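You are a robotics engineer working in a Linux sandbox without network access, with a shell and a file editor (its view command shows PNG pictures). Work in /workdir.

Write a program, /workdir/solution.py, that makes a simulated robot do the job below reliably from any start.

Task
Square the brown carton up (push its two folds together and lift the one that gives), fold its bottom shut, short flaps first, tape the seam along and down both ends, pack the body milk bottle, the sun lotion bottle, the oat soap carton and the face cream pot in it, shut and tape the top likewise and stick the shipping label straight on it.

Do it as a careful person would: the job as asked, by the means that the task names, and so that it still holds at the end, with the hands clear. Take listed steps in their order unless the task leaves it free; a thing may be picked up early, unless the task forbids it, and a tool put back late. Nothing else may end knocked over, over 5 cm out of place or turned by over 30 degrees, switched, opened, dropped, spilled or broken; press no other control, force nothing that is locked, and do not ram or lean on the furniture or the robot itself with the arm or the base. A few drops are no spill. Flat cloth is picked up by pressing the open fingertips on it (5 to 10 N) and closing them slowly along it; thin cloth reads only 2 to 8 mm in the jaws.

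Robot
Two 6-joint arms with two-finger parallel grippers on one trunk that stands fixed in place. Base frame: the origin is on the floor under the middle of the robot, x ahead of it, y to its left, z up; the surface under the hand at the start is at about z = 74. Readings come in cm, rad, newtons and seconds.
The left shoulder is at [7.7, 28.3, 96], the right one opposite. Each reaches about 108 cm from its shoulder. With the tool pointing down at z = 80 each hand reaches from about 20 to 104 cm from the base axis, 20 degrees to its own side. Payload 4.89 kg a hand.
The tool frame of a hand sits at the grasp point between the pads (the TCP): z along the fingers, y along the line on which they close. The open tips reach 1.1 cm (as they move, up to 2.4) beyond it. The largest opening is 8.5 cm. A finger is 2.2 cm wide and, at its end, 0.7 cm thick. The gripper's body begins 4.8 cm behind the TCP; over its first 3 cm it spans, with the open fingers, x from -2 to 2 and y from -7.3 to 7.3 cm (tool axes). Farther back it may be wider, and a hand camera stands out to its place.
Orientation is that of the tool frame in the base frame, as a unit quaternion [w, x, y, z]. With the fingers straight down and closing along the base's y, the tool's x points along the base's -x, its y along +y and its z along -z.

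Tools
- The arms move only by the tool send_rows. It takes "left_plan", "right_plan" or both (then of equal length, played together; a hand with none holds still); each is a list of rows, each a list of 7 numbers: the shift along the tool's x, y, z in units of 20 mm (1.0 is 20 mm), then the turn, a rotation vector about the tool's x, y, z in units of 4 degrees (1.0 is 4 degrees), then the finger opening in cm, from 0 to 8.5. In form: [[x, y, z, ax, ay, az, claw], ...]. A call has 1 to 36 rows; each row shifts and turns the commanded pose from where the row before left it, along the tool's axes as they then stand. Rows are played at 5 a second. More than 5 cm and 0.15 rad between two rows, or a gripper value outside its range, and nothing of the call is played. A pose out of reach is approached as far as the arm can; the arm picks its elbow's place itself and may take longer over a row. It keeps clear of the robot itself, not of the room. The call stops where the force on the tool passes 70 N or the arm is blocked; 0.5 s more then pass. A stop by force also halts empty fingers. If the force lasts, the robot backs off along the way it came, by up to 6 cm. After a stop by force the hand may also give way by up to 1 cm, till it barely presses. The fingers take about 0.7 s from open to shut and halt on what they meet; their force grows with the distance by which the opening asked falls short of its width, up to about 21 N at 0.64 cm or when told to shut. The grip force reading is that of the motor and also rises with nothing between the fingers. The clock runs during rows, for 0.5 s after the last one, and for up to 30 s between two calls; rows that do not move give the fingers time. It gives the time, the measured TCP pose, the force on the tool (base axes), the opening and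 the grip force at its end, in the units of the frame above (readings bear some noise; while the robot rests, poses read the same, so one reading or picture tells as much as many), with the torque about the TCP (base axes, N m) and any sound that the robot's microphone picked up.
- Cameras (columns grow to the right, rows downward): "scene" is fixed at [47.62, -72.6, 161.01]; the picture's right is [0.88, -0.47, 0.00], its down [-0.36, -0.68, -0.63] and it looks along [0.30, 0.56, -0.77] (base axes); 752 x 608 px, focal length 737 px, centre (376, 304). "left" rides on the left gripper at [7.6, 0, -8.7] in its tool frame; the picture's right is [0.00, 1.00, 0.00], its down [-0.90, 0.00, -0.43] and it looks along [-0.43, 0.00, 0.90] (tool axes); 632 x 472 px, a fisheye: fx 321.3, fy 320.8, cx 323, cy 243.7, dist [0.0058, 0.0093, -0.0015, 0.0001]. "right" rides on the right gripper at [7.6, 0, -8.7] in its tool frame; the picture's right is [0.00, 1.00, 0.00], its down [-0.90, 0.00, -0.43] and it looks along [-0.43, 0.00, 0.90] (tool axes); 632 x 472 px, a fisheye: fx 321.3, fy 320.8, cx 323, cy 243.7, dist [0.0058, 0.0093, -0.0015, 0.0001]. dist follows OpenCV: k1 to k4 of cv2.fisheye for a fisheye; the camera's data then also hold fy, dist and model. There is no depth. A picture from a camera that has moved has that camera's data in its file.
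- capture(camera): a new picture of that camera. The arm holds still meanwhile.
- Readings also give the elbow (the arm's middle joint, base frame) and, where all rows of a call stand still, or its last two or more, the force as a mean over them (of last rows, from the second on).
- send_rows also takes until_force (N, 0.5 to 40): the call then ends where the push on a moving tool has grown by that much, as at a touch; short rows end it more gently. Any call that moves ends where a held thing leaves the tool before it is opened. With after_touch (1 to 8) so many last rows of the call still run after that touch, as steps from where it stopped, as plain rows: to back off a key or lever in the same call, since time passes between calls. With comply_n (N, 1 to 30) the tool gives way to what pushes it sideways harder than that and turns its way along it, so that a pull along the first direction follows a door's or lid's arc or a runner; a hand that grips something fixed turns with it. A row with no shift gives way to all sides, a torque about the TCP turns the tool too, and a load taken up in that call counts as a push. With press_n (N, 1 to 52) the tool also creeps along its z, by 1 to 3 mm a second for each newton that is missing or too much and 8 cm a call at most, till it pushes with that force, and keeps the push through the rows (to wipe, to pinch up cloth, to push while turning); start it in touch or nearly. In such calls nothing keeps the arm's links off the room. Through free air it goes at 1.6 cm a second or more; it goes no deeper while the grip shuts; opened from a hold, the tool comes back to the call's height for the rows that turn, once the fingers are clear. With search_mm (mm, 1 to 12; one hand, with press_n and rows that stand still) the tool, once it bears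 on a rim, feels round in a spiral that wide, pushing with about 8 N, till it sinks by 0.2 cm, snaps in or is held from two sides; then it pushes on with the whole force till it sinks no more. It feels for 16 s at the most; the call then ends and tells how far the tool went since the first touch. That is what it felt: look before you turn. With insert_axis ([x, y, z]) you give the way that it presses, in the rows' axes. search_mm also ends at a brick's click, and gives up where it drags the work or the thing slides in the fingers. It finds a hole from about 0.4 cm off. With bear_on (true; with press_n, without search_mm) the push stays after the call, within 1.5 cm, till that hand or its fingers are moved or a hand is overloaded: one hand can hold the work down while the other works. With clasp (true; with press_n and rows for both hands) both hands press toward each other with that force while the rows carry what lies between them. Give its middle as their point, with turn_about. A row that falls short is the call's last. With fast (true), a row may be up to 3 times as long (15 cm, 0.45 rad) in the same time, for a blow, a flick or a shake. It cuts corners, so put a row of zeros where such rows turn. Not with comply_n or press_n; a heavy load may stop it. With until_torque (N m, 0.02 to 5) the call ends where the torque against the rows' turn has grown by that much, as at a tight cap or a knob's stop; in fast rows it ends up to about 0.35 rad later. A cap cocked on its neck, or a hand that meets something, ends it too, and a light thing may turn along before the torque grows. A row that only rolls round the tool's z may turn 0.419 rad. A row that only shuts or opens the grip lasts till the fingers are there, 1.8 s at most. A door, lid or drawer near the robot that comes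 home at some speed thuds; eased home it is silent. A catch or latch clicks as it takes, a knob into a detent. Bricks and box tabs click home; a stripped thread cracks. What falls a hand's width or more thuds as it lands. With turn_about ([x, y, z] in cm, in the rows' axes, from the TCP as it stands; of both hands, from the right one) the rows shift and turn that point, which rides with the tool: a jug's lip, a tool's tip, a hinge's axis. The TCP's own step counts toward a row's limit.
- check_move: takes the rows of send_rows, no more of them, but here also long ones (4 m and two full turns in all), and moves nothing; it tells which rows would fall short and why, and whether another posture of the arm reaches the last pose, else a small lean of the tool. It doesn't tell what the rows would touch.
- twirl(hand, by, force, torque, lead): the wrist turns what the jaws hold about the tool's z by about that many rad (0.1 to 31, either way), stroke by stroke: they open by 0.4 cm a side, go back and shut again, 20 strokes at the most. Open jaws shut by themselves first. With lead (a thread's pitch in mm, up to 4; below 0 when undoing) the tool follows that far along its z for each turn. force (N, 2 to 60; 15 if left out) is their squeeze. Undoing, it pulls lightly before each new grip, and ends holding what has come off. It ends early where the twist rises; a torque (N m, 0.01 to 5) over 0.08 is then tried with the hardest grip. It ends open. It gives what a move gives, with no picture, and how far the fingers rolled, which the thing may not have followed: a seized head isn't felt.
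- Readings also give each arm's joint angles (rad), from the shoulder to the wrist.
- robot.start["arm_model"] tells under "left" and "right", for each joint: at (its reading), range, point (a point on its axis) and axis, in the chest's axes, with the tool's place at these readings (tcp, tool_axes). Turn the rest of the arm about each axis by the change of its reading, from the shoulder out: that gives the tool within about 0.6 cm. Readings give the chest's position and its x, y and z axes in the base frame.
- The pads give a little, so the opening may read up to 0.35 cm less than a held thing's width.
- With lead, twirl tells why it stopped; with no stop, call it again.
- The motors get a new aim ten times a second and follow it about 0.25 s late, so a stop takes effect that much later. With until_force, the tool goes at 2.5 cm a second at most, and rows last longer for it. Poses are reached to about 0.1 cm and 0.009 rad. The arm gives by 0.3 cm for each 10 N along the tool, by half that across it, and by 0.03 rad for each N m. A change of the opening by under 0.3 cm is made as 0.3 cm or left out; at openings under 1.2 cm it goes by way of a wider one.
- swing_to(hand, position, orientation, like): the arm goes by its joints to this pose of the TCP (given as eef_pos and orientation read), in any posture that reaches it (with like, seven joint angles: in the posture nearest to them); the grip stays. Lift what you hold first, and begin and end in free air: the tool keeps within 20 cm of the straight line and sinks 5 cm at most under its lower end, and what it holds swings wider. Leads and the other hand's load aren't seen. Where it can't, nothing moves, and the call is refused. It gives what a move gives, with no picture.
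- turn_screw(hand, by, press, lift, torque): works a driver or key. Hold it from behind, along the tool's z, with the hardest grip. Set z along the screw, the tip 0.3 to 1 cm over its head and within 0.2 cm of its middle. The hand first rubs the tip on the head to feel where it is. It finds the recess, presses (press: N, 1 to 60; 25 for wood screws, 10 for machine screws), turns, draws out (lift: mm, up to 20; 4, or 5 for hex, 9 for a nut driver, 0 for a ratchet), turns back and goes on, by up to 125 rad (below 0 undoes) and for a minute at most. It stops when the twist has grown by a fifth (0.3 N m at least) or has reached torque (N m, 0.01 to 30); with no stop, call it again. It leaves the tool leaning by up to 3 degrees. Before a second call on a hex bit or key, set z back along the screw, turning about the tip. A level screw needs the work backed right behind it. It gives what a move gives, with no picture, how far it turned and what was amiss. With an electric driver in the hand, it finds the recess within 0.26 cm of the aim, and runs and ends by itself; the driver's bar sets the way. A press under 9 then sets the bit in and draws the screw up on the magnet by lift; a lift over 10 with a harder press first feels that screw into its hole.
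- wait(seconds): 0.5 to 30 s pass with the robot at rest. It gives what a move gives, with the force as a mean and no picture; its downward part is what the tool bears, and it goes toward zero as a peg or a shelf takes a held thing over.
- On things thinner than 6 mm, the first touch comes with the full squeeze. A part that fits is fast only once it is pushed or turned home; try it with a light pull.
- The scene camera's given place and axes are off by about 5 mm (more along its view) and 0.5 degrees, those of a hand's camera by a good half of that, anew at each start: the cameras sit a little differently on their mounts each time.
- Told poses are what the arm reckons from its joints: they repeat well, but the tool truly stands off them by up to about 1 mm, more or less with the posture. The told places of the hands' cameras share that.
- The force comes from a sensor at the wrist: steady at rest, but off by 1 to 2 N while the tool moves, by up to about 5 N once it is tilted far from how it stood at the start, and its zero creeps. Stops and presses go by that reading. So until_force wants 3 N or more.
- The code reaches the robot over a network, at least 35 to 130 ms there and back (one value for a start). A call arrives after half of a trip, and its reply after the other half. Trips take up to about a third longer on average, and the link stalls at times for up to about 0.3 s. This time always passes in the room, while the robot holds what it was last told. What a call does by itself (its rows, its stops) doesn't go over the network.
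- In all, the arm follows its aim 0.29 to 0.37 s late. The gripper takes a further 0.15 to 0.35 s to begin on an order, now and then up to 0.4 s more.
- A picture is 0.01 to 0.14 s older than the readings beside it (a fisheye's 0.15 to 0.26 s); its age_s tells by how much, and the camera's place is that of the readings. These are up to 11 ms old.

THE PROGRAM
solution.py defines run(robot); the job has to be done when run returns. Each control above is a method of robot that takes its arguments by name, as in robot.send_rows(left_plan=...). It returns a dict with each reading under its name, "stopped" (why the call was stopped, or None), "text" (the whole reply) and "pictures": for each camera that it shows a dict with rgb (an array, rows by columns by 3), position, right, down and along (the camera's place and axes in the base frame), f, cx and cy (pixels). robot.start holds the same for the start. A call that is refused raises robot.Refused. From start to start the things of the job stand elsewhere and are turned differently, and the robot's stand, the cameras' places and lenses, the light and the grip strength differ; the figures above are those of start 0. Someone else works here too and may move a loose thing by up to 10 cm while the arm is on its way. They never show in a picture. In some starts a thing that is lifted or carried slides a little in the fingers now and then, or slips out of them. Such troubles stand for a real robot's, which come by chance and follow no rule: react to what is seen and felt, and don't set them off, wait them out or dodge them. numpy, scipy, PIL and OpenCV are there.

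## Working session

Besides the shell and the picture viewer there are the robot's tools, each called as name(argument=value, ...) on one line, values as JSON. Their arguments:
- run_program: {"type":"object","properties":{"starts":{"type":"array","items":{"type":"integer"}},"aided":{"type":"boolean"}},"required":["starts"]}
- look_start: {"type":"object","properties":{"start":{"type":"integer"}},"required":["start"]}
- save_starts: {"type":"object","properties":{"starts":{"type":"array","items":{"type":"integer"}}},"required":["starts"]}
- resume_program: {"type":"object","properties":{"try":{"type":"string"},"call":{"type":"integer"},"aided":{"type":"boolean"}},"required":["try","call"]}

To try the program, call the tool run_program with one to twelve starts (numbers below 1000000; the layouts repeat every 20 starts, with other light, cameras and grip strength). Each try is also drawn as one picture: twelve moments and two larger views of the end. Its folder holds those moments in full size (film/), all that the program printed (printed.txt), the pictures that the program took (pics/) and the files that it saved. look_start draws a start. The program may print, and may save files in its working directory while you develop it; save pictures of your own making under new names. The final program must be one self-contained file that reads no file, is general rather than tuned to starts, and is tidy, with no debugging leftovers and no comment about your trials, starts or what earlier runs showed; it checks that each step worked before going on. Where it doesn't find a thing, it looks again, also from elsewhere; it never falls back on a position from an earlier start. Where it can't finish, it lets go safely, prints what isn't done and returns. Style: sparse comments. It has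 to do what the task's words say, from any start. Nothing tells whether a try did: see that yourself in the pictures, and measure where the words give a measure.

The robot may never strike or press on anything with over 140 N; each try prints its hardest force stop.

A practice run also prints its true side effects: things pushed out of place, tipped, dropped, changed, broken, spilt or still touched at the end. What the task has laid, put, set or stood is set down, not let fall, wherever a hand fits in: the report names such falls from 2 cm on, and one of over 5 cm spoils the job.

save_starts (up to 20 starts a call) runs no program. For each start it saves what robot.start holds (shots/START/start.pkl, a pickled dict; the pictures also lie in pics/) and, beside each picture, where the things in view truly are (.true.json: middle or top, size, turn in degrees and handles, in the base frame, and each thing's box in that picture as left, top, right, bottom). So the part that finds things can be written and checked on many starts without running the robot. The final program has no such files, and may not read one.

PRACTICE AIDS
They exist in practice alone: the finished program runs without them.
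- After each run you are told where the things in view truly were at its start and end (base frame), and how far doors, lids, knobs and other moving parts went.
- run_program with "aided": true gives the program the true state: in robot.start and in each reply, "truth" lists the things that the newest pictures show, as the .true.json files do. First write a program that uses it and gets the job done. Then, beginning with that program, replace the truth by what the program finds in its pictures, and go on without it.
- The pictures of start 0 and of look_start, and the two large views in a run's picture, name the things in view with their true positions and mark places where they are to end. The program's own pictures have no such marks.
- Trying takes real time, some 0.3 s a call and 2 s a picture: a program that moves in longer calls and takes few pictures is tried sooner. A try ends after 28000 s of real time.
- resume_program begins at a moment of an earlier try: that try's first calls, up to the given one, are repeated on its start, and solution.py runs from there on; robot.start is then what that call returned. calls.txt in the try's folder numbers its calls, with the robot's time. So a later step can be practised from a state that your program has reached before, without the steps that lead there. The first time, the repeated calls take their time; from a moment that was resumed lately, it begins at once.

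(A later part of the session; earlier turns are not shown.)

View /workdir/view/a.png

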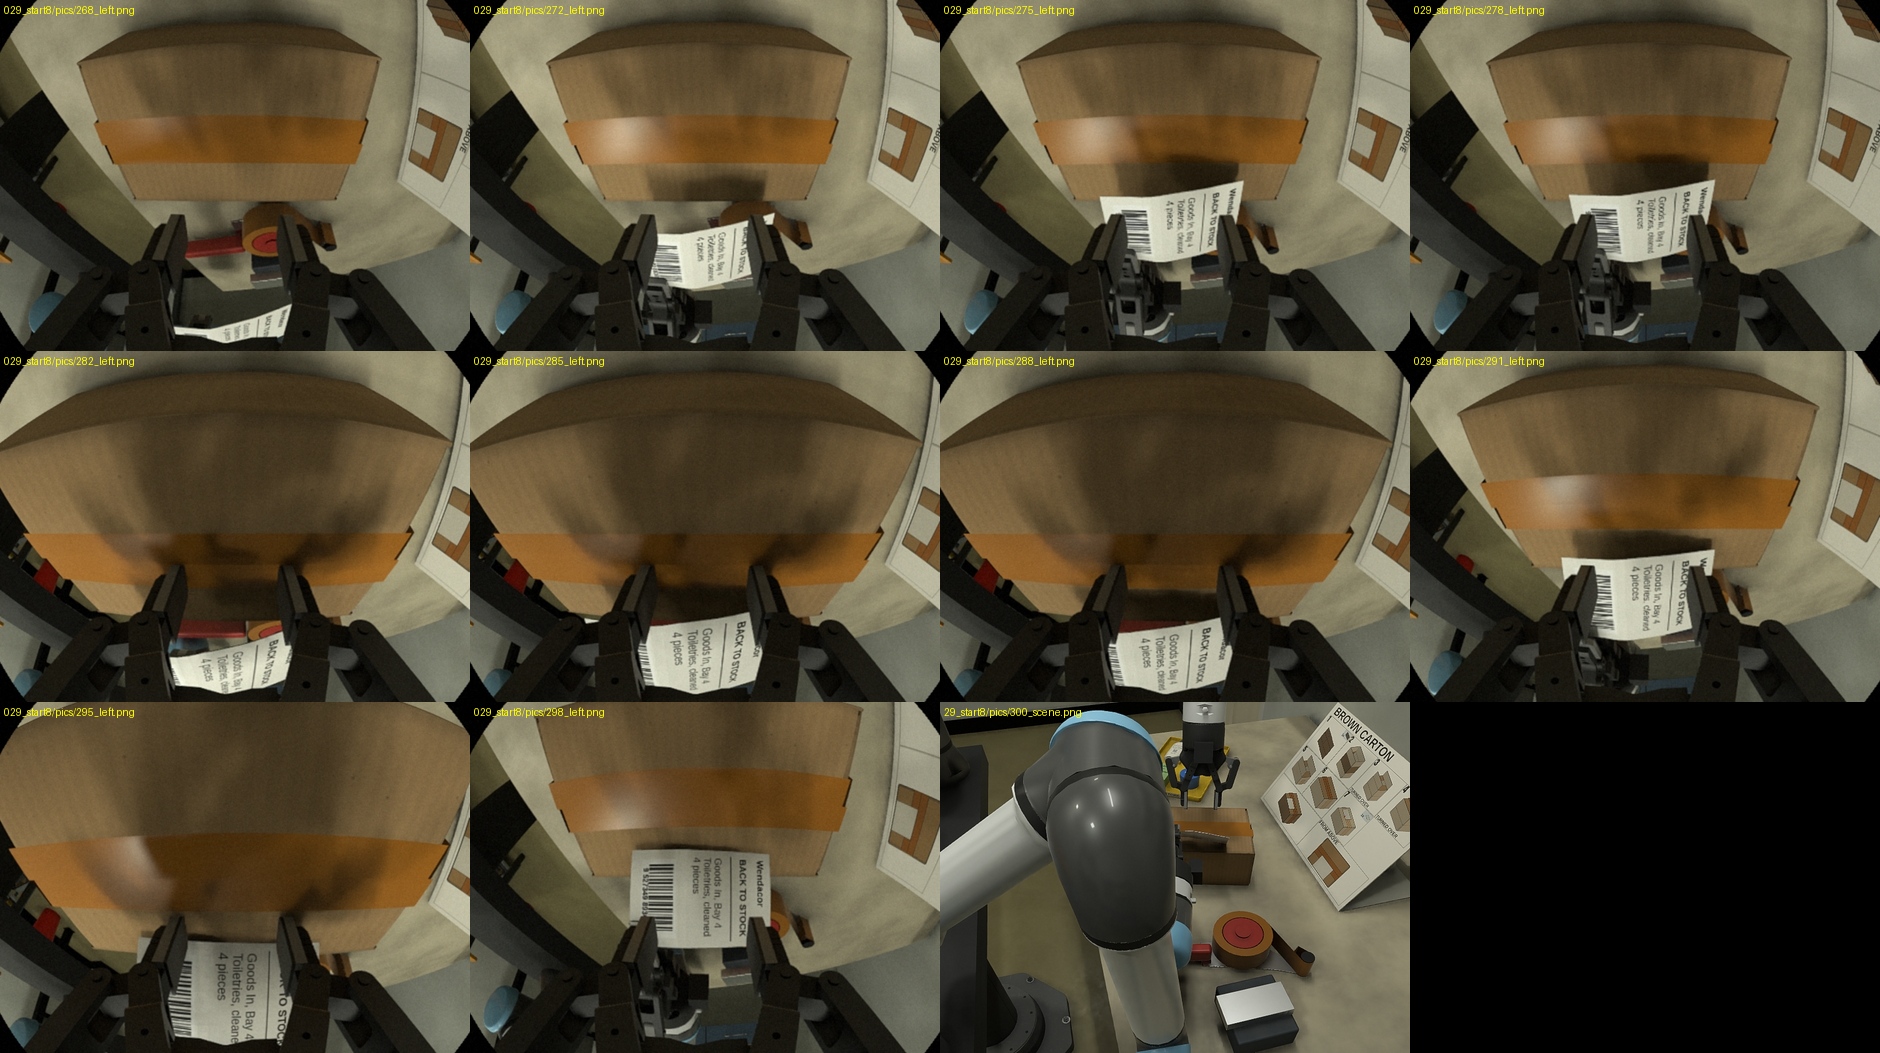

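```bash
cd /workdir; ls; ls dev; cat dev/base.py dev/common.py dev/geo.py dev/dbg.py
```

```text
dev
pics
runs
shots
solution.py
start0
view
base.py
cam.py
common.py
dbg.py
dry.py
fake.py
geo.py
insp.py
k1.py
k2.py
kin.py
last.sh
lay.py
mont.py
t1.py
t10.py
t11.py
t12.py
t13.py
t14.py
t15.py
t16.py
t17.py
t18.py
t19.py
t2.py
t20.py
t21.py
t22.py
t23.py
t24.py
t3.py
t4.py
t5.py
t6.py
t7.py
t8.py
t9.py
import math
import numpy as np
import cv2
from scipy.spatial.transform import Rotation as Rot

X, Y, Z = np.eye(3)
HANDS = ("left", "right")


def vec(*a):
    return np.array(a, float)


def unit(v):
    v = np.asarray(v, float)
    return v / np.linalg.norm(v)


def turn(axis, deg):
    return Rot.from_rotvec(unit(axis) * math.radians(deg)).as_matrix()


def frame(z, y=None, x=None):
    """Tool axes with the fingers along z and the closing line (or x) as near as given."""
    z = unit(z)
    if y is None:
        y = np.cross(z, x)
    y = unit(y - z * np.dot(y, z))
    return np.column_stack([np.cross(y, z), y, z])


def down(deg=0.0):
    return turn(Z, deg) @ frame(-Z, Y)


def quat(R):
    x, y, z, w = Rot.from_matrix(R).as_quat()
    return [float(w), float(x), float(y), float(z)]


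def rotvec(R):
    return Rot.from_matrix(R).as_rotvec()


class Arms:
    """Both arms, with the commanded poses kept track of."""

    def __init__(self, robot):
        self.robot = robot
        self.take(robot.start)
        self.gap = {h: min(8.5, self.state[h + "_finger_gap"]) for h in HANDS}
        self.gap = {h: 0.0 if self.state[h + "_grip_force"] > 15 else g for h, g in self.gap.items()}
        self.aim = {h: (self.pos(h), self.rot(h)) for h in HANDS}

    def take(self, reply):
        self.last = reply
        if "left_eef_pos" in reply:
            self.state = reply
        return reply

    def pos(self, h):
        return np.array(self.state[h + "_eef_pos"], float)

    def rot(self, h):
        w, x, y, z = self.state[h + "_orientation"]
        return Rot.from_quat([x, y, z, w]).as_matrix()

    def force(self, h):
        return np.array(self.state.get(h + "_mean force", self.state[h + "_contact_force"]), float)

    def sync(self, h):
        self.aim[h] = (self.pos(h) - self.force(h) / 25.0 * (np.linalg.norm(self.force(h)) > 6), self.rot(h))

    def play(self, paths, step=3.0, dturn=0.12, **kw):
        """paths: per hand a list of (position, axes, opening), all lists of one length; None keeps a value."""
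        cur = {h: (*self.aim[h], self.gap[h]) for h in paths}
        rows, poses = {h: [] for h in paths}, {h: [] for h in paths}
        for k in range(len(next(iter(paths.values())))):
            goal = {h: [c if w is None else w for c, w in zip(cur[h], (*paths[h][k], None, None))] for h in paths}
            n = 1
            for h in paths:
                far = np.linalg.norm(goal[h][0] - cur[h][0]) / step
                n = max(n, math.ceil(max(far, np.linalg.norm(rotvec(cur[h][1].T @ goal[h][1])) / dturn) - 1e-3))
            for h in paths:
                p, R, _ = cur[h]
                d, w = (goal[h][0] - p) / n, rotvec(R.T @ goal[h][1]) / n
                for _ in range(n):
                    rows[h].append([float(v) for v in (*(R.T @ d / 2.0), *(np.degrees(w) / 4.0), goal[h][2])])
                    p, R = p + d, R @ Rot.from_rotvec(w).as_matrix()
                    poses[h].append((p, R))
                cur[h] = (p, R, goal[h][2])
        total = len(next(iter(rows.values())))
        size = math.ceil(total / math.ceil(total / 36))
        for i in range(0, total, size):
            r = self.take(self.robot.send_rows(**{h + "_plan": rows[h][i:i + size] for h in paths}, **kw))
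            cut = r["stopped"] or any("out of reach" in key for key in r)
            for h in paths:
                self.aim[h], self.gap[h] = poses[h][i:i + size][-1], rows[h][i:i + size][-1][6]
                if cut:
                    self.sync(h)
            if cut:
                break
        return r

    def go(self, h, p=None, R=None, g=None, **kw):
        return self.play({h: [(p, R, g)]}, **kw)

    def by(self, h, d, **kw):
        return self.go(h, self.aim[h][0] + d, **kw)

    def wait(self, seconds=0.5):
        return self.take(self.robot.wait(seconds=seconds))


def tip_len(gap):
    """How far the fingertips reach beyond the TCP."""
    return float(np.interp(gap, [0, 2, 4, 6, 7.5, 8.5], [2.45, 2.42, 2.22, 1.87, 1.47, 1.12]))


def at_tip(point, R, gap=0.0, x=0.0, y=0.0):
    """TCP position that puts a point of the fingertips' end face at the given place."""
    return np.asarray(point, float) - R @ vec(x, y, tip_len(gap))
TABLE = 74.0
def sind(a): return math.sin(math.radians(a))
def cosd(a): return math.cos(math.radians(a))

def both(A, poses, **kw):
    return A.play({'left': [p[0] for p in poses], 'right': [p[1] for p in poses]}, **kw)

def touch(point, normal, R, gap):
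    reach = 1.1 * abs(normal @ R[:, 0]) + (gap / 2 + 0.7) * abs(normal @ R[:, 1])
    return at_tip(point + normal * reach, R, gap), R, gap

def leaning(out, lean):
    return frame(-Z * cosd(lean) - out * sind(lean), x=out)

def gun_axes(d, tau):
    a = -d * sind(tau) - Z * cosd(tau)
    b = -d * cosd(tau) + Z * sind(tau)
    return np.column_stack([a, b, np.cross(a, b)])

def hold(c, across, half, sweep, lean=30, g=5.0):
    out = []
    for s in (1, -1):
        R = turn(across, sweep) @ frame(-Z * cosd(lean) - s * across * sind(lean), x=s * across)
        out.append((at_tip(c + s * across * half, R, g, x=-1.1), R, g))
    return out

np.set_printoptions(precision=2, suppress=True, linewidth=200)
CT = np.column_stack([[0, 1, 0], [-0.903, 0, -0.43], [-0.43, 0, 0.903]])
def eye_pose(eye, target, up):
    a = unit(np.array(target, float) - eye)
    r = unit(np.cross(a, up))
    d = np.cross(a, r)
    R = Rot.from_matrix(np.column_stack([r, d, a]) @ CT.T).as_matrix()
    return np.array(eye, float) - R @ vec(7.6, 0, -8.7), R
def truth(r):
    return {t['name'].replace('brown carton', 'C'): t for t in r.get('truth', [])}
_LOG = open('log.txt', 'w')
def log(*a):
    print(*a, file=_LOG, flush=True)
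_AB = {'C left wall': 'W', 'C right wall': 'Wr', 'C front bottom flap': 'Fb', 'C back bottom flap': 'Bb', 'C left bottom flap': 'Lb', 'C right bottom flap': 'Rb',
       'C front top flap': 'Ft', 'C back top flap': 'Bt', 'C left top flap': 'Lt', 'C right top flap': 'Rt'}
def f1(v):
    return '(' + ' '.join('%.1f' % x for x in v) + ')'
def show(A, tag='', hands=HANDS, tq=False):
    s = A.state
    T = truth(A.last)
    if 'C left wall' in T: T.pop('C right wall', None)
    ang = ' '.join('%s%.0f' % (a, T[n]['now']) for n, a in _AB.items() if n in T and (abs(T[n]['now']) > 1.5))
    txt = ' '.join('%s%s F%s%s g%.1f' % (h[0], f1(A.pos(h)), f1(A.force(h)), (' T' + str(s[h + '_ft_torque'])) if tq else '', s[h + '_finger_gap']) for h in hands)
    extra = [(str(v)[:70] if k == 'stopped' else k[:40] + ':' + str(v)[:110]) for k, v in A.last.items() if not k.startswith(('left_', 'right_', 'chest', 'left joints', 'right joints', 'stopped in', 'stops so')) and k not in ('text', 'clock', 'truth', 'pictures', 'taken') and v]
    log('%.0f %s: %s %s %s %s' % (s['clock'], tag, txt, ang, 'C%s%.0f/%.0f' % (f1(T['C']['centre']), T['C']['yaw'], T['C']['tilt']) if 'C' in T else '', extra or ''))
```

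```bash
cd /workdir; cat dev/t8.py dev/t10.py dev/t12.py
```

```text
def square(A, x0, yl):
    def pose(th, squeeze=0.0, press=0.0, up=0.0):
        y = yl - 11 * (1 - cosd(min(th, 90))) + 0.12 * max(0, th - 108)
        tl = float(np.clip((th - 50) * 0.75, 4, 44))
        R = turn(X, -tl) @ down(-90)
        hz = 0.12 + 2.2 * sind(tl)
        yy = y + (0.35 / sind(th) - (max(hz, 0.35 + 0.35 * cosd(th)) - 0.35) * cosd(th) / sind(th)) - squeeze
        L = (at_tip(vec(x0, yy, TABLE + hz + up), R, 5.0, x=-1.1), R, 5.0)
        R = turn(X, float(np.interp(th, [20, 100], [22, 6]))) @ down(0)
        c = vec(x0, y - 22 - 15 * cosd(th) + squeeze, TABLE + 0.25 + 15 * sind(th) - press + up)
        return L, (at_tip(c, R, 5.0, y=-2.5), R, 5.0)
    both(A, [pose(2, -0.8, up=15), pose(2, -0.8)]); show(A, 'down')
    both(A, [pose(2, 1.2)], step=0.5); show(A, 'push')
    both(A, [pose(5, 1.2), pose(10, 1.1)], step=0.4); show(A, 'lift')
    both(A, [pose(15, .9), pose(20, .6), pose(35, .3)], step=0.7); show(A, 'lift')
    both(A, [pose(t, .2, .1) for t in range(40, 71, 10)], step=1.2); show(A, 'up')
    both(A, [pose(t, .1, .2) for t in range(80, 101, 10)], step=1.2); show(A, 'up'); log(truth(A.last).get('C back wall'))
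    both(A, [pose(108, 0, .3)], step=0.6); show(A, 'press'); log(truth(A.last).get('C back wall'))
    robot = A.robot
    p, R, g = pose(108)[0]
    A.play({'left': [(p - 6 * R[:, 2] + 2 * Y, R, g), (p + 14 * Y + 14 * Z, R, g)]}); show(A, 'left away')
    for t in (120, 132, 142):
        A.play({'right': [pose(t - 6, 0, .2)[1], pose(t, 0, .1)[1]]}, step=1); show(A, 'bend', ['right'])
    robot.capture(camera='left')
    A.play({'right': [pose(t)[1] for t in (130, 120, 110)] + [pose(t, 0, -0.2)[1] for t in (100, 90, 80)] + [pose(80, -1, -3)[1]]}, step=1.2); A.wait(); show(A, 'back')
    log(truth(A.last).get('C back wall'))

def hold(c, across, half, sweep, lean=30, g=5.0):
    out = []
    for s in (1, -1):
        R = turn(across, sweep) @ frame(-Z * cosd(lean) - s * across * sind(lean), x=s * across)
        out.append((at_tip(c + s * across * half, R, g, x=-1.1), R, g))
    return out

def run(robot):
    A = Arms(robot)
    square(A, 53.0, 17.2)
    robot.capture(camera='scene')
    T = truth(A.last); c = np.array(T['C']['centre']) + 7.7 * Z
    both(A, [[(A.aim[h][0] + 6 * Z, None, None) for h in HANDS], hold(c + 16 * Z, Y, 13.5, -45), hold(c, Y, 13.5, -45)]); show(A, 'beside')
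    both(A, [hold(c, Y, 11.35 - 0.45, -45)], step=0.6); show(A, 'clasp', tq=True)
    e = vec(c[0] + 4, 0, TABLE + 12.65)
    both(A, [hold(c + 9 * Z, Y, 10.9, -45)] + [hold(c + 9 * Z + (e - c) * vec(1, 1, 0) * k / 6, Y, 10.9, -45 + 15 * k) for k in range(1, 7)], step=1.5); show(A, 'tip', tq=True)
    both(A, [hold(e + Z, Y, 10.9, 45), hold(e, Y, 10.9, 45)], step=0.8); show(A, 'set', tq=True)
    both(A, [hold(e, Y, 13.5, 45), hold(e + 6 * Z, Y, 18, 20), hold(e + 20 * Z, Y, 18, 0)]); show(A, 'free')
    robot.capture(camera='scene'); robot.capture(camera='left'); 
    for t in truth(A.last).values():
        if 'carton' in t['name'] and 'oat' not in t['name']: log(t)
def touch(point, normal, R, gap):
    reach = 1.1 * abs(normal @ R[:, 0]) + (gap / 2 + 0.7) * abs(normal @ R[:, 1])
    return at_tip(point + normal * reach, R, gap), R, gap

def leaning(out, lean):
    return frame(-Z * cosd(lean) - out * sind(lean), x=out)

def run(robot):
    A = Arms(robot)
    c = vec(58.75, 0, TABLE); H = 17.7
    def grips(a, z, g):
        M = turn(Z, a)
        return [(c + M @ (s * 11.2 * Y) + z * Z, M @ down(0), g) for s in (1, -1)]
    both(A, [grips(0, 32, 4), grips(0, 23.5, 4), grips(0, 23.5, 0)]); show(A, 'grip')
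    both(A, [grips(0, 24.5, 0)] + [grips(a, 24.5, 0) for a in range(10, 71, 10)] + [grips(70, 23.5, 0)], step=1.5); show(A, 'turned')
    both(A, [grips(70, 23.5, 4), grips(70, 23.5, 4), grips(70, 23.5, 4), grips(70, 31, 4)]); show(A, 'let go')
    d = vec(-cosd(20), sind(20), 0); n = np.cross(d, Z)
    def push(out, half, h, phi, r, lean, g, off=0.0):
        P = []
        for o in (out, -out):
            nor = o * cosd(phi) + Z * sind(phi)
            P.append(touch(c + o * half + h * Z + r * (Z * cosd(phi) - o * sind(phi)) + nor * (0.18 + off), nor, leaning(o, lean), g))
        return P
    S = lambda phi, r=5.0, off=0.0: push(d, 11.18, H - 0.4, phi, r, 8, 0.0, off)
    both(A, [S(0, 11, 1.2), S(0, 5, 1.2), S(0)]); show(A, 'outside')
    both(A, [S(p) for p in range(15, 91, 15)], step=1.2); show(A, 'short 90')
    for p in (105, 120, 135, 142):
        both(A, [S(p, 4.6)], step=0.8); show(A, 'short %d' % p)
    both(A, [S(110, 4.6), S(85, 4.6), S(85, 4.6, 3)], step=1.2); show(A, 'short off')
    both(A, [S(85, 4.6, 11)]); show(A, 'short off')
    robot.capture(camera='left')
    L = lambda phi, r=5.0, off=0.0: push(n, 7.68, H, phi, r, 28, 5.0, off)
    both(A, [L(0, 11, 1.2), L(0, 5, 1.2), L(0)]); show(A, 'outside')
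    for ps in ((10, 20), (35, 50), (65, 80), (90,), (94,)):
        both(A, [L(p) for p in ps], step=1.0); show(A, 'long %d' % ps[-1])
    both(A, [L(p) for p in (75, 60, 45, 30)] + [L(30, 5, 3)], step=1.2); A.wait(); show(A, 'long off')
    robot.capture(camera='left'); robot.capture(camera='scene')
    A.wait()
def run(robot):
    A = Arms(robot)
    c = vec(59.1, -0.1, TABLE); H = 17.7
    d = vec(-cosd(20), sind(20), 0); n = np.cross(d, Z)
    def push(out, half, h, phi, r, lean, g, off=0.0):
        P = []
        for o in (out, -out):
            nor = o * cosd(phi) + Z * sind(phi)
            P.append(touch(c + o * half + h * Z + r * (Z * cosd(phi) - o * sind(phi)) + nor * (0.18 + off), nor, leaning(o, lean), g))
        return P
    S = lambda phi, r=5.0, off=0.0: push(d, 11.18, H - 0.4, phi, r, 8, 0.0, off)
    both(A, [S(85, 4.6, 11)]); show(A, 'short off')
    L = lambda phi, r=5.0, off=0.0: push(n, 7.68, H, phi, r, 28, 5.0, off)
    both(A, [L(0, 11, 1.2), L(0, 5, 1.2), L(0)]); show(A, 'outside')
    for ps in ((10, 20), (35, 50), (65, 80), (90,), (97,)):
        both(A, [L(p) for p in ps], step=1.0); show(A, 'long %d' % ps[-1])
    A.wait(8); show(A, 'held')
    both(A, [L(p) for p in (75, 60, 45, 30)] + [L(30, 5, 3)], step=1.2); A.wait(); show(A, 'long off')
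    robot.capture(camera='left')
    Tg = turn(Y, -30) @ down(0); tp = vec(-20.3, 3.45, 0)
    p = vec(70.75, -34.7, 76.9) + tp
    R = leaning(d, 25)
    hold = lambda z, g, s=8.0: touch(c + d * s + (H + 0.18 + z) * Z, Z, R, g)
    both(A, [(hold(12, 8.5), (p + 25 * Z, Tg, 5)), (hold(5, 8.5), (p + 8 * Z, Tg, 5))]); show(A, 'above')
    A.play({'left': [hold(2, 8), hold(0, 7)]}, step=1); show(A, 'hold')
    A.play({'left': [hold(-0.7, 7)]}, step=1); show(A, 'hold')
    A.play({'right': [(p, Tg, 5), (p, Tg, 0), (p, Tg, 0), (p, Tg, 0)]}); show(A, 'grip', ['right'], tq=True)
    A.by('right', 28 * Z, step=1.5); show(A, 'lift', ['right'], tq=True)
    G = gun_axes(d, -20); o = c - d * 18 + (H + 3) * Z
    A.go('right', o + G @ tp, G @ Tg); A.wait(); show(A, 'ready', tq=True); log(truth(A.last).get('red tape gun'))
    robot.capture(camera='left'); robot.capture(camera='right'); robot.capture(camera='scene')
    A.wait()
```

```bash
cd /workdir; cat dev/t17.py dev/t18.py dev/t19.py dev/insp.py
```

```text
def run(robot):
    A = Arms(robot)
    c = vec(59.3, 0.45, TABLE); H = 17.88
    d = vec(-cosd(20), sind(20), 0); n = np.cross(d, Z)
    g = truth(A.last)['red tape gun']; G = gun_axes(d, -20)
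    v = G.T @ (np.array(g['centre']) - g['handles'][0]); sag = math.degrees(math.atan2(-v[2], v[0]))
    G = G @ turn(Y, sag); Tg = G.T @ A.rot('right'); tp = G.T @ (A.pos('right') - g['handles'][0]) + vec(-23.35, 3.45, 0); log(sag, tp)
    def gp(s, z, tau):
        G = gun_axes(d, tau); return (c + d * s + (H + z) * Z + G @ tp, G @ Tg, 0)
    def mv(tag, *pts, **kw):
        A.play({'right': [gp(*p) for p in pts]}, **kw); F = A.force('right') - F0
        show(A, tag + ' %s Fd %.1f Fn %.1f Fz %.1f' % (pts[-1], F @ d, F @ n, F[2]), [])
    F0 = A.force('right')
    mv('near', (-14.5, 0, 0), (-14.5, -6, 0))
    mv('press', (-11.0, -6, 0), step=0.4)
    mv('up', (-11.0, -3, 5), step=0.5)
    mv('up', (-11.0, -0.3, 12), step=0.5)
    mv('corner', (-11.2, 0.7, 15), step=0.3)
    mv('corner', (-11.2, 1.1, 15), (-10.5, 1.1, 15), step=0.3)
    mv('top', (-9.5, 0.9, 15), (-4, 0.9, 20), step=0.6)
    R = leaning(n, 30)
    pin = lambda z: touch(c - d * 1 + n * 6 + (H + z) * Z, Z, R, 5.0)
    A.by('left', 4 * Z); show(A, 'left up', ['left'])
    A.play({'left': [(A.aim['left'][0] + n * 12, None, None), (pin(5)[0] + 7 * n, R, 5), pin(3)]}); show(A, 'left', ['left'])
    A.play({'left': [pin(0), pin(-0.3)]}, step=0.7); show(A, 'pin', ['left'])
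    mv('top', (4, 0.8, 35), step=0.7)
    mv('top', (10.5, 0.5, 55), step=0.7)
    mv('corner', (12.5, 0.5, 58), step=0.5)
    mv('corner', (13.2, 0, 60), step=0.5)
    mv('corner', (13.6, -1.5, 60), step=0.5)
    for s in (13.0, 12.5, 12.0):
        mv('in', (s, -1.5, 60), step=0.5)
    mv('down', (12.0, -3, 60), step=0.5)
    mv('down', (12.0, -6, 60), step=0.5)
    mv('off', (14.5, -6, 60), step=0.7)
    mv('off', (16, -6, 55), step=1)
    mv('off', (16, 6, 30), step=2)
    A.by('right', vec(10, -30, 5)); show(A, 'away')
    inspect(A, c, d, H)
def tip(A, c, e, n, half, lift):
    top = max(c[2], e[2]) + lift
    up = lambda p, z: vec(p[0], p[1], z)
    both(A, [hold(up(c, 104), n, half + 3, -60), hold(c, n, half + 3, -60)]); show(A, 'beside')
    both(A, [hold(c, n, half - 0.45, -60)], step=0.6); show(A, 'clasp')
    both(A, [hold(up(c + (e - c) * k / 6, top), n, half - 0.45, -60 + 15 * k) for k in range(7)], step=1.5); show(A, 'tip')
    both(A, [hold(e + Z, n, half - 0.45, 30), hold(e, n, half - 0.45, 30)], step=0.8); show(A, 'set')
    both(A, [hold(e, n, half + 3, 30), hold(up(e, 100), n, half + 4, 10)]); show(A, 'free')

def run(robot):
    A = Arms(robot)
    c = vec(59.25, 0.55, TABLE); psi = 19
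    d = vec(-cosd(psi), sind(psi), 0); n = np.cross(d, Z)
    A.go('right', vec(65, -22, 112), down(60))
    e = vec(62, 0, TABLE)
    tip(A, c + 12.65 * Z, e + 11.35 * Z, n, 7.85, 5)
    robot.capture(camera='left')
    tip(A, e + 11.35 * Z + d * 1.0, e + 6.5 * Z, n, 7.85, 4.5)
    robot.capture(camera='left')
    T = truth(A.last); log(T['C'], T.get('C back wall'))
    H = 10.3
    def spread(phi, r=5.0, off=0.0):
        P = []
        for o in (n, -n):
            nor = -(o * cosd(phi) + Z * sind(phi))
            P.append(touch(e + o * 7.68 + H * Z + r * (Z * cosd(phi) - o * sind(phi)) + nor * (0.18 + off), nor, leaning(o, 15), 5.0))
        return P
    both(A, [spread(0, 12, 1.6), spread(0, 5.5, 1.6)]); show(A, 'inside')
    for ps in ((-10, -30), (-50, -70), (-90,), (-100,), (-110,)):
        both(A, [spread(p) for p in ps], step=1.0); show(A, 'spread %d' % ps[-1])
    A.wait(4); show(A, 'held')
    both(A, [spread(p) for p in (-90, -70, -50, -30)] + [spread(-20, 6, 1), spread(-10, 14, 1)], step=1.2); A.wait(); show(A, 'off')
    robot.capture(camera='left'); robot.capture(camera='scene')
    A.wait()
def run(robot):
    A = Arms(robot)
    psi = 19; d = vec(-cosd(psi), sind(psi), 0); n = np.cross(d, Z); c = vec(62.0, -0.35, TABLE)
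    A.go('right', vec(55, -35, 110), down(0))
    items = [('body milk bottle', (70.2, 44.4), 4.6, 0.6, 2.8, -1.2), ('sun lotion bottle', (77.1, 39.6), 4.6, 0.6, -2.8, -1.2), ('oat soap carton', (62.2, 32.8), 5.5, 0, 0, -2.15), ('face cream pot', (69.1, 28.0), 5.4, 0, 0, -2.15)]
    Rp = frame(-Z, x=n)
    for name, xy, w, off, s, nn in items:
        R = down(-125)
        p = vec(*xy, 0) - R[:, 0] * off
        pot = 'pot' in name
        zt = 75.9 if pot else 75.1
        T = lambda P, z, R, g: (at_tip(vec(P[0], P[1], z), R, w), R, g)
        A.play({'left': [(vec(*A.aim['left'][0][:2], 102), None, None), T(p, 98, R, w + 2), T(p, 88, R, w + 2)]}); A.wait(); robot.capture(camera='left')
        A.play({'left': [T(p, zt + 3, R, w + 2)]}); A.play({'left': [T(p, zt, R, w + 2)]}, step=1); show(A, 'at', ['left'])
        A.play({'left': [T(p, zt, R, w - 0.7)] * 2}); show(A, 'grip', ['left']); log(A.state['left_grip_force'])
        q = c + d * s + n * nn
        A.play({'left': [T(p, 95.5, R, w - .7), T(q, 95.5, Rp, w - .7)]}); A.wait(); show(A, 'over', ['left']); robot.capture(camera='left')
        floor = 77.35 if pot else 74.5
        A.play({'left': [T(q, floor + zt - 74.4 + 1.5, Rp, w - .7)]}, step=2); show(A, 'in', ['left'])
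        A.play({'left': [T(q, floor + zt - 74.4 - 0.8, Rp, w - .7)]}, step=0.3, until_force=3); show(A, 'down', ['left'])
        A.play({'left': [(None, None, w + 1.2)] * 2})
        if s:
            e = np.sign(s) * d; q0 = c + n * -0.6
            A.play({'left': [T(q, 79, Rp, w + 1.2), T(q0 - e * 1.6, 79, Rp, 0), T(q0 - e * 1.6, 79, Rp, 0), T(q0 - e * 1.6, 76.2, Rp, 0)]}, step=1.2); show(A, 'behind', ['left'])
            A.play({'left': [T(q0 + e * 2.0, 76.2, Rp, 0)] + [T(q0 + e * 2.0, 76.2, Rp, g) for g in (1, 2, 3, 4, 5, 6, 6, 6)]}, step=0.6); show(A, 'pushed', ['left'])
            A.play({'left': [T(q0 + e * 1, 77, Rp, 6)]})
        A.play({'left': [T(c - n * 2, 96, Rp, w + 1.2)]}); A.wait(); robot.capture(camera='left'); show(A, 'out', ['left'])
        t = truth(A.last)[name]; v = np.array(t['centre']) - c; log(name, 's %.1f n %.1f z %.1f' % (v @ d, v @ n, v[2]), t['yaw'], t['tilt'])
    A.wait()
def gun_back(A):
    Tg = turn(Y, -30) @ down(0); p = vec(70.75, -34.7, 76.9) + vec(-20.3, 3.45, 0)
    A.go('right', p + vec(0, 0, 32), Tg); A.go('right', p + 6 * Z); A.go('right', p + 0.1 * Z, step=1); show(A, 'gun down', ['right'])
    A.play({'right': [(None, None, 5)] * 3 + [(p + 20 * Z, None, 5)]})

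def inspect(A, c, d, H):
    n = np.cross(d, Z)
    for h, eye, tgt, up in (('left', c + d * 24 + (H + 12) * Z, c + d * 6 + (H - 4) * Z, -Z), ('left', c + d * 4 + (H + 26) * Z, c + H * Z, d)):
        p, R = eye_pose(eye, tgt, up)
        A.go(h, np.array([*A.aim[h][0][:2], 112.]))
        A.go(h, np.array([*p[:2], 112.]), R); A.go(h, p, R); A.wait(); show(A, 'view', [h])
        A.robot.capture(camera=h)
    A.go('left', vec(55, 30, 112), down(0))
    gun_back(A)
    A.play({'right': [(vec(60, -25, 110), down(50), 8.5), (c - d * 19 - n * 4 + (H + 8) * Z, down(105), 8.5)]}); A.wait(); show(A, 'view', ['right'])
    A.robot.capture(camera='right'); A.robot.capture(camera='scene')
```

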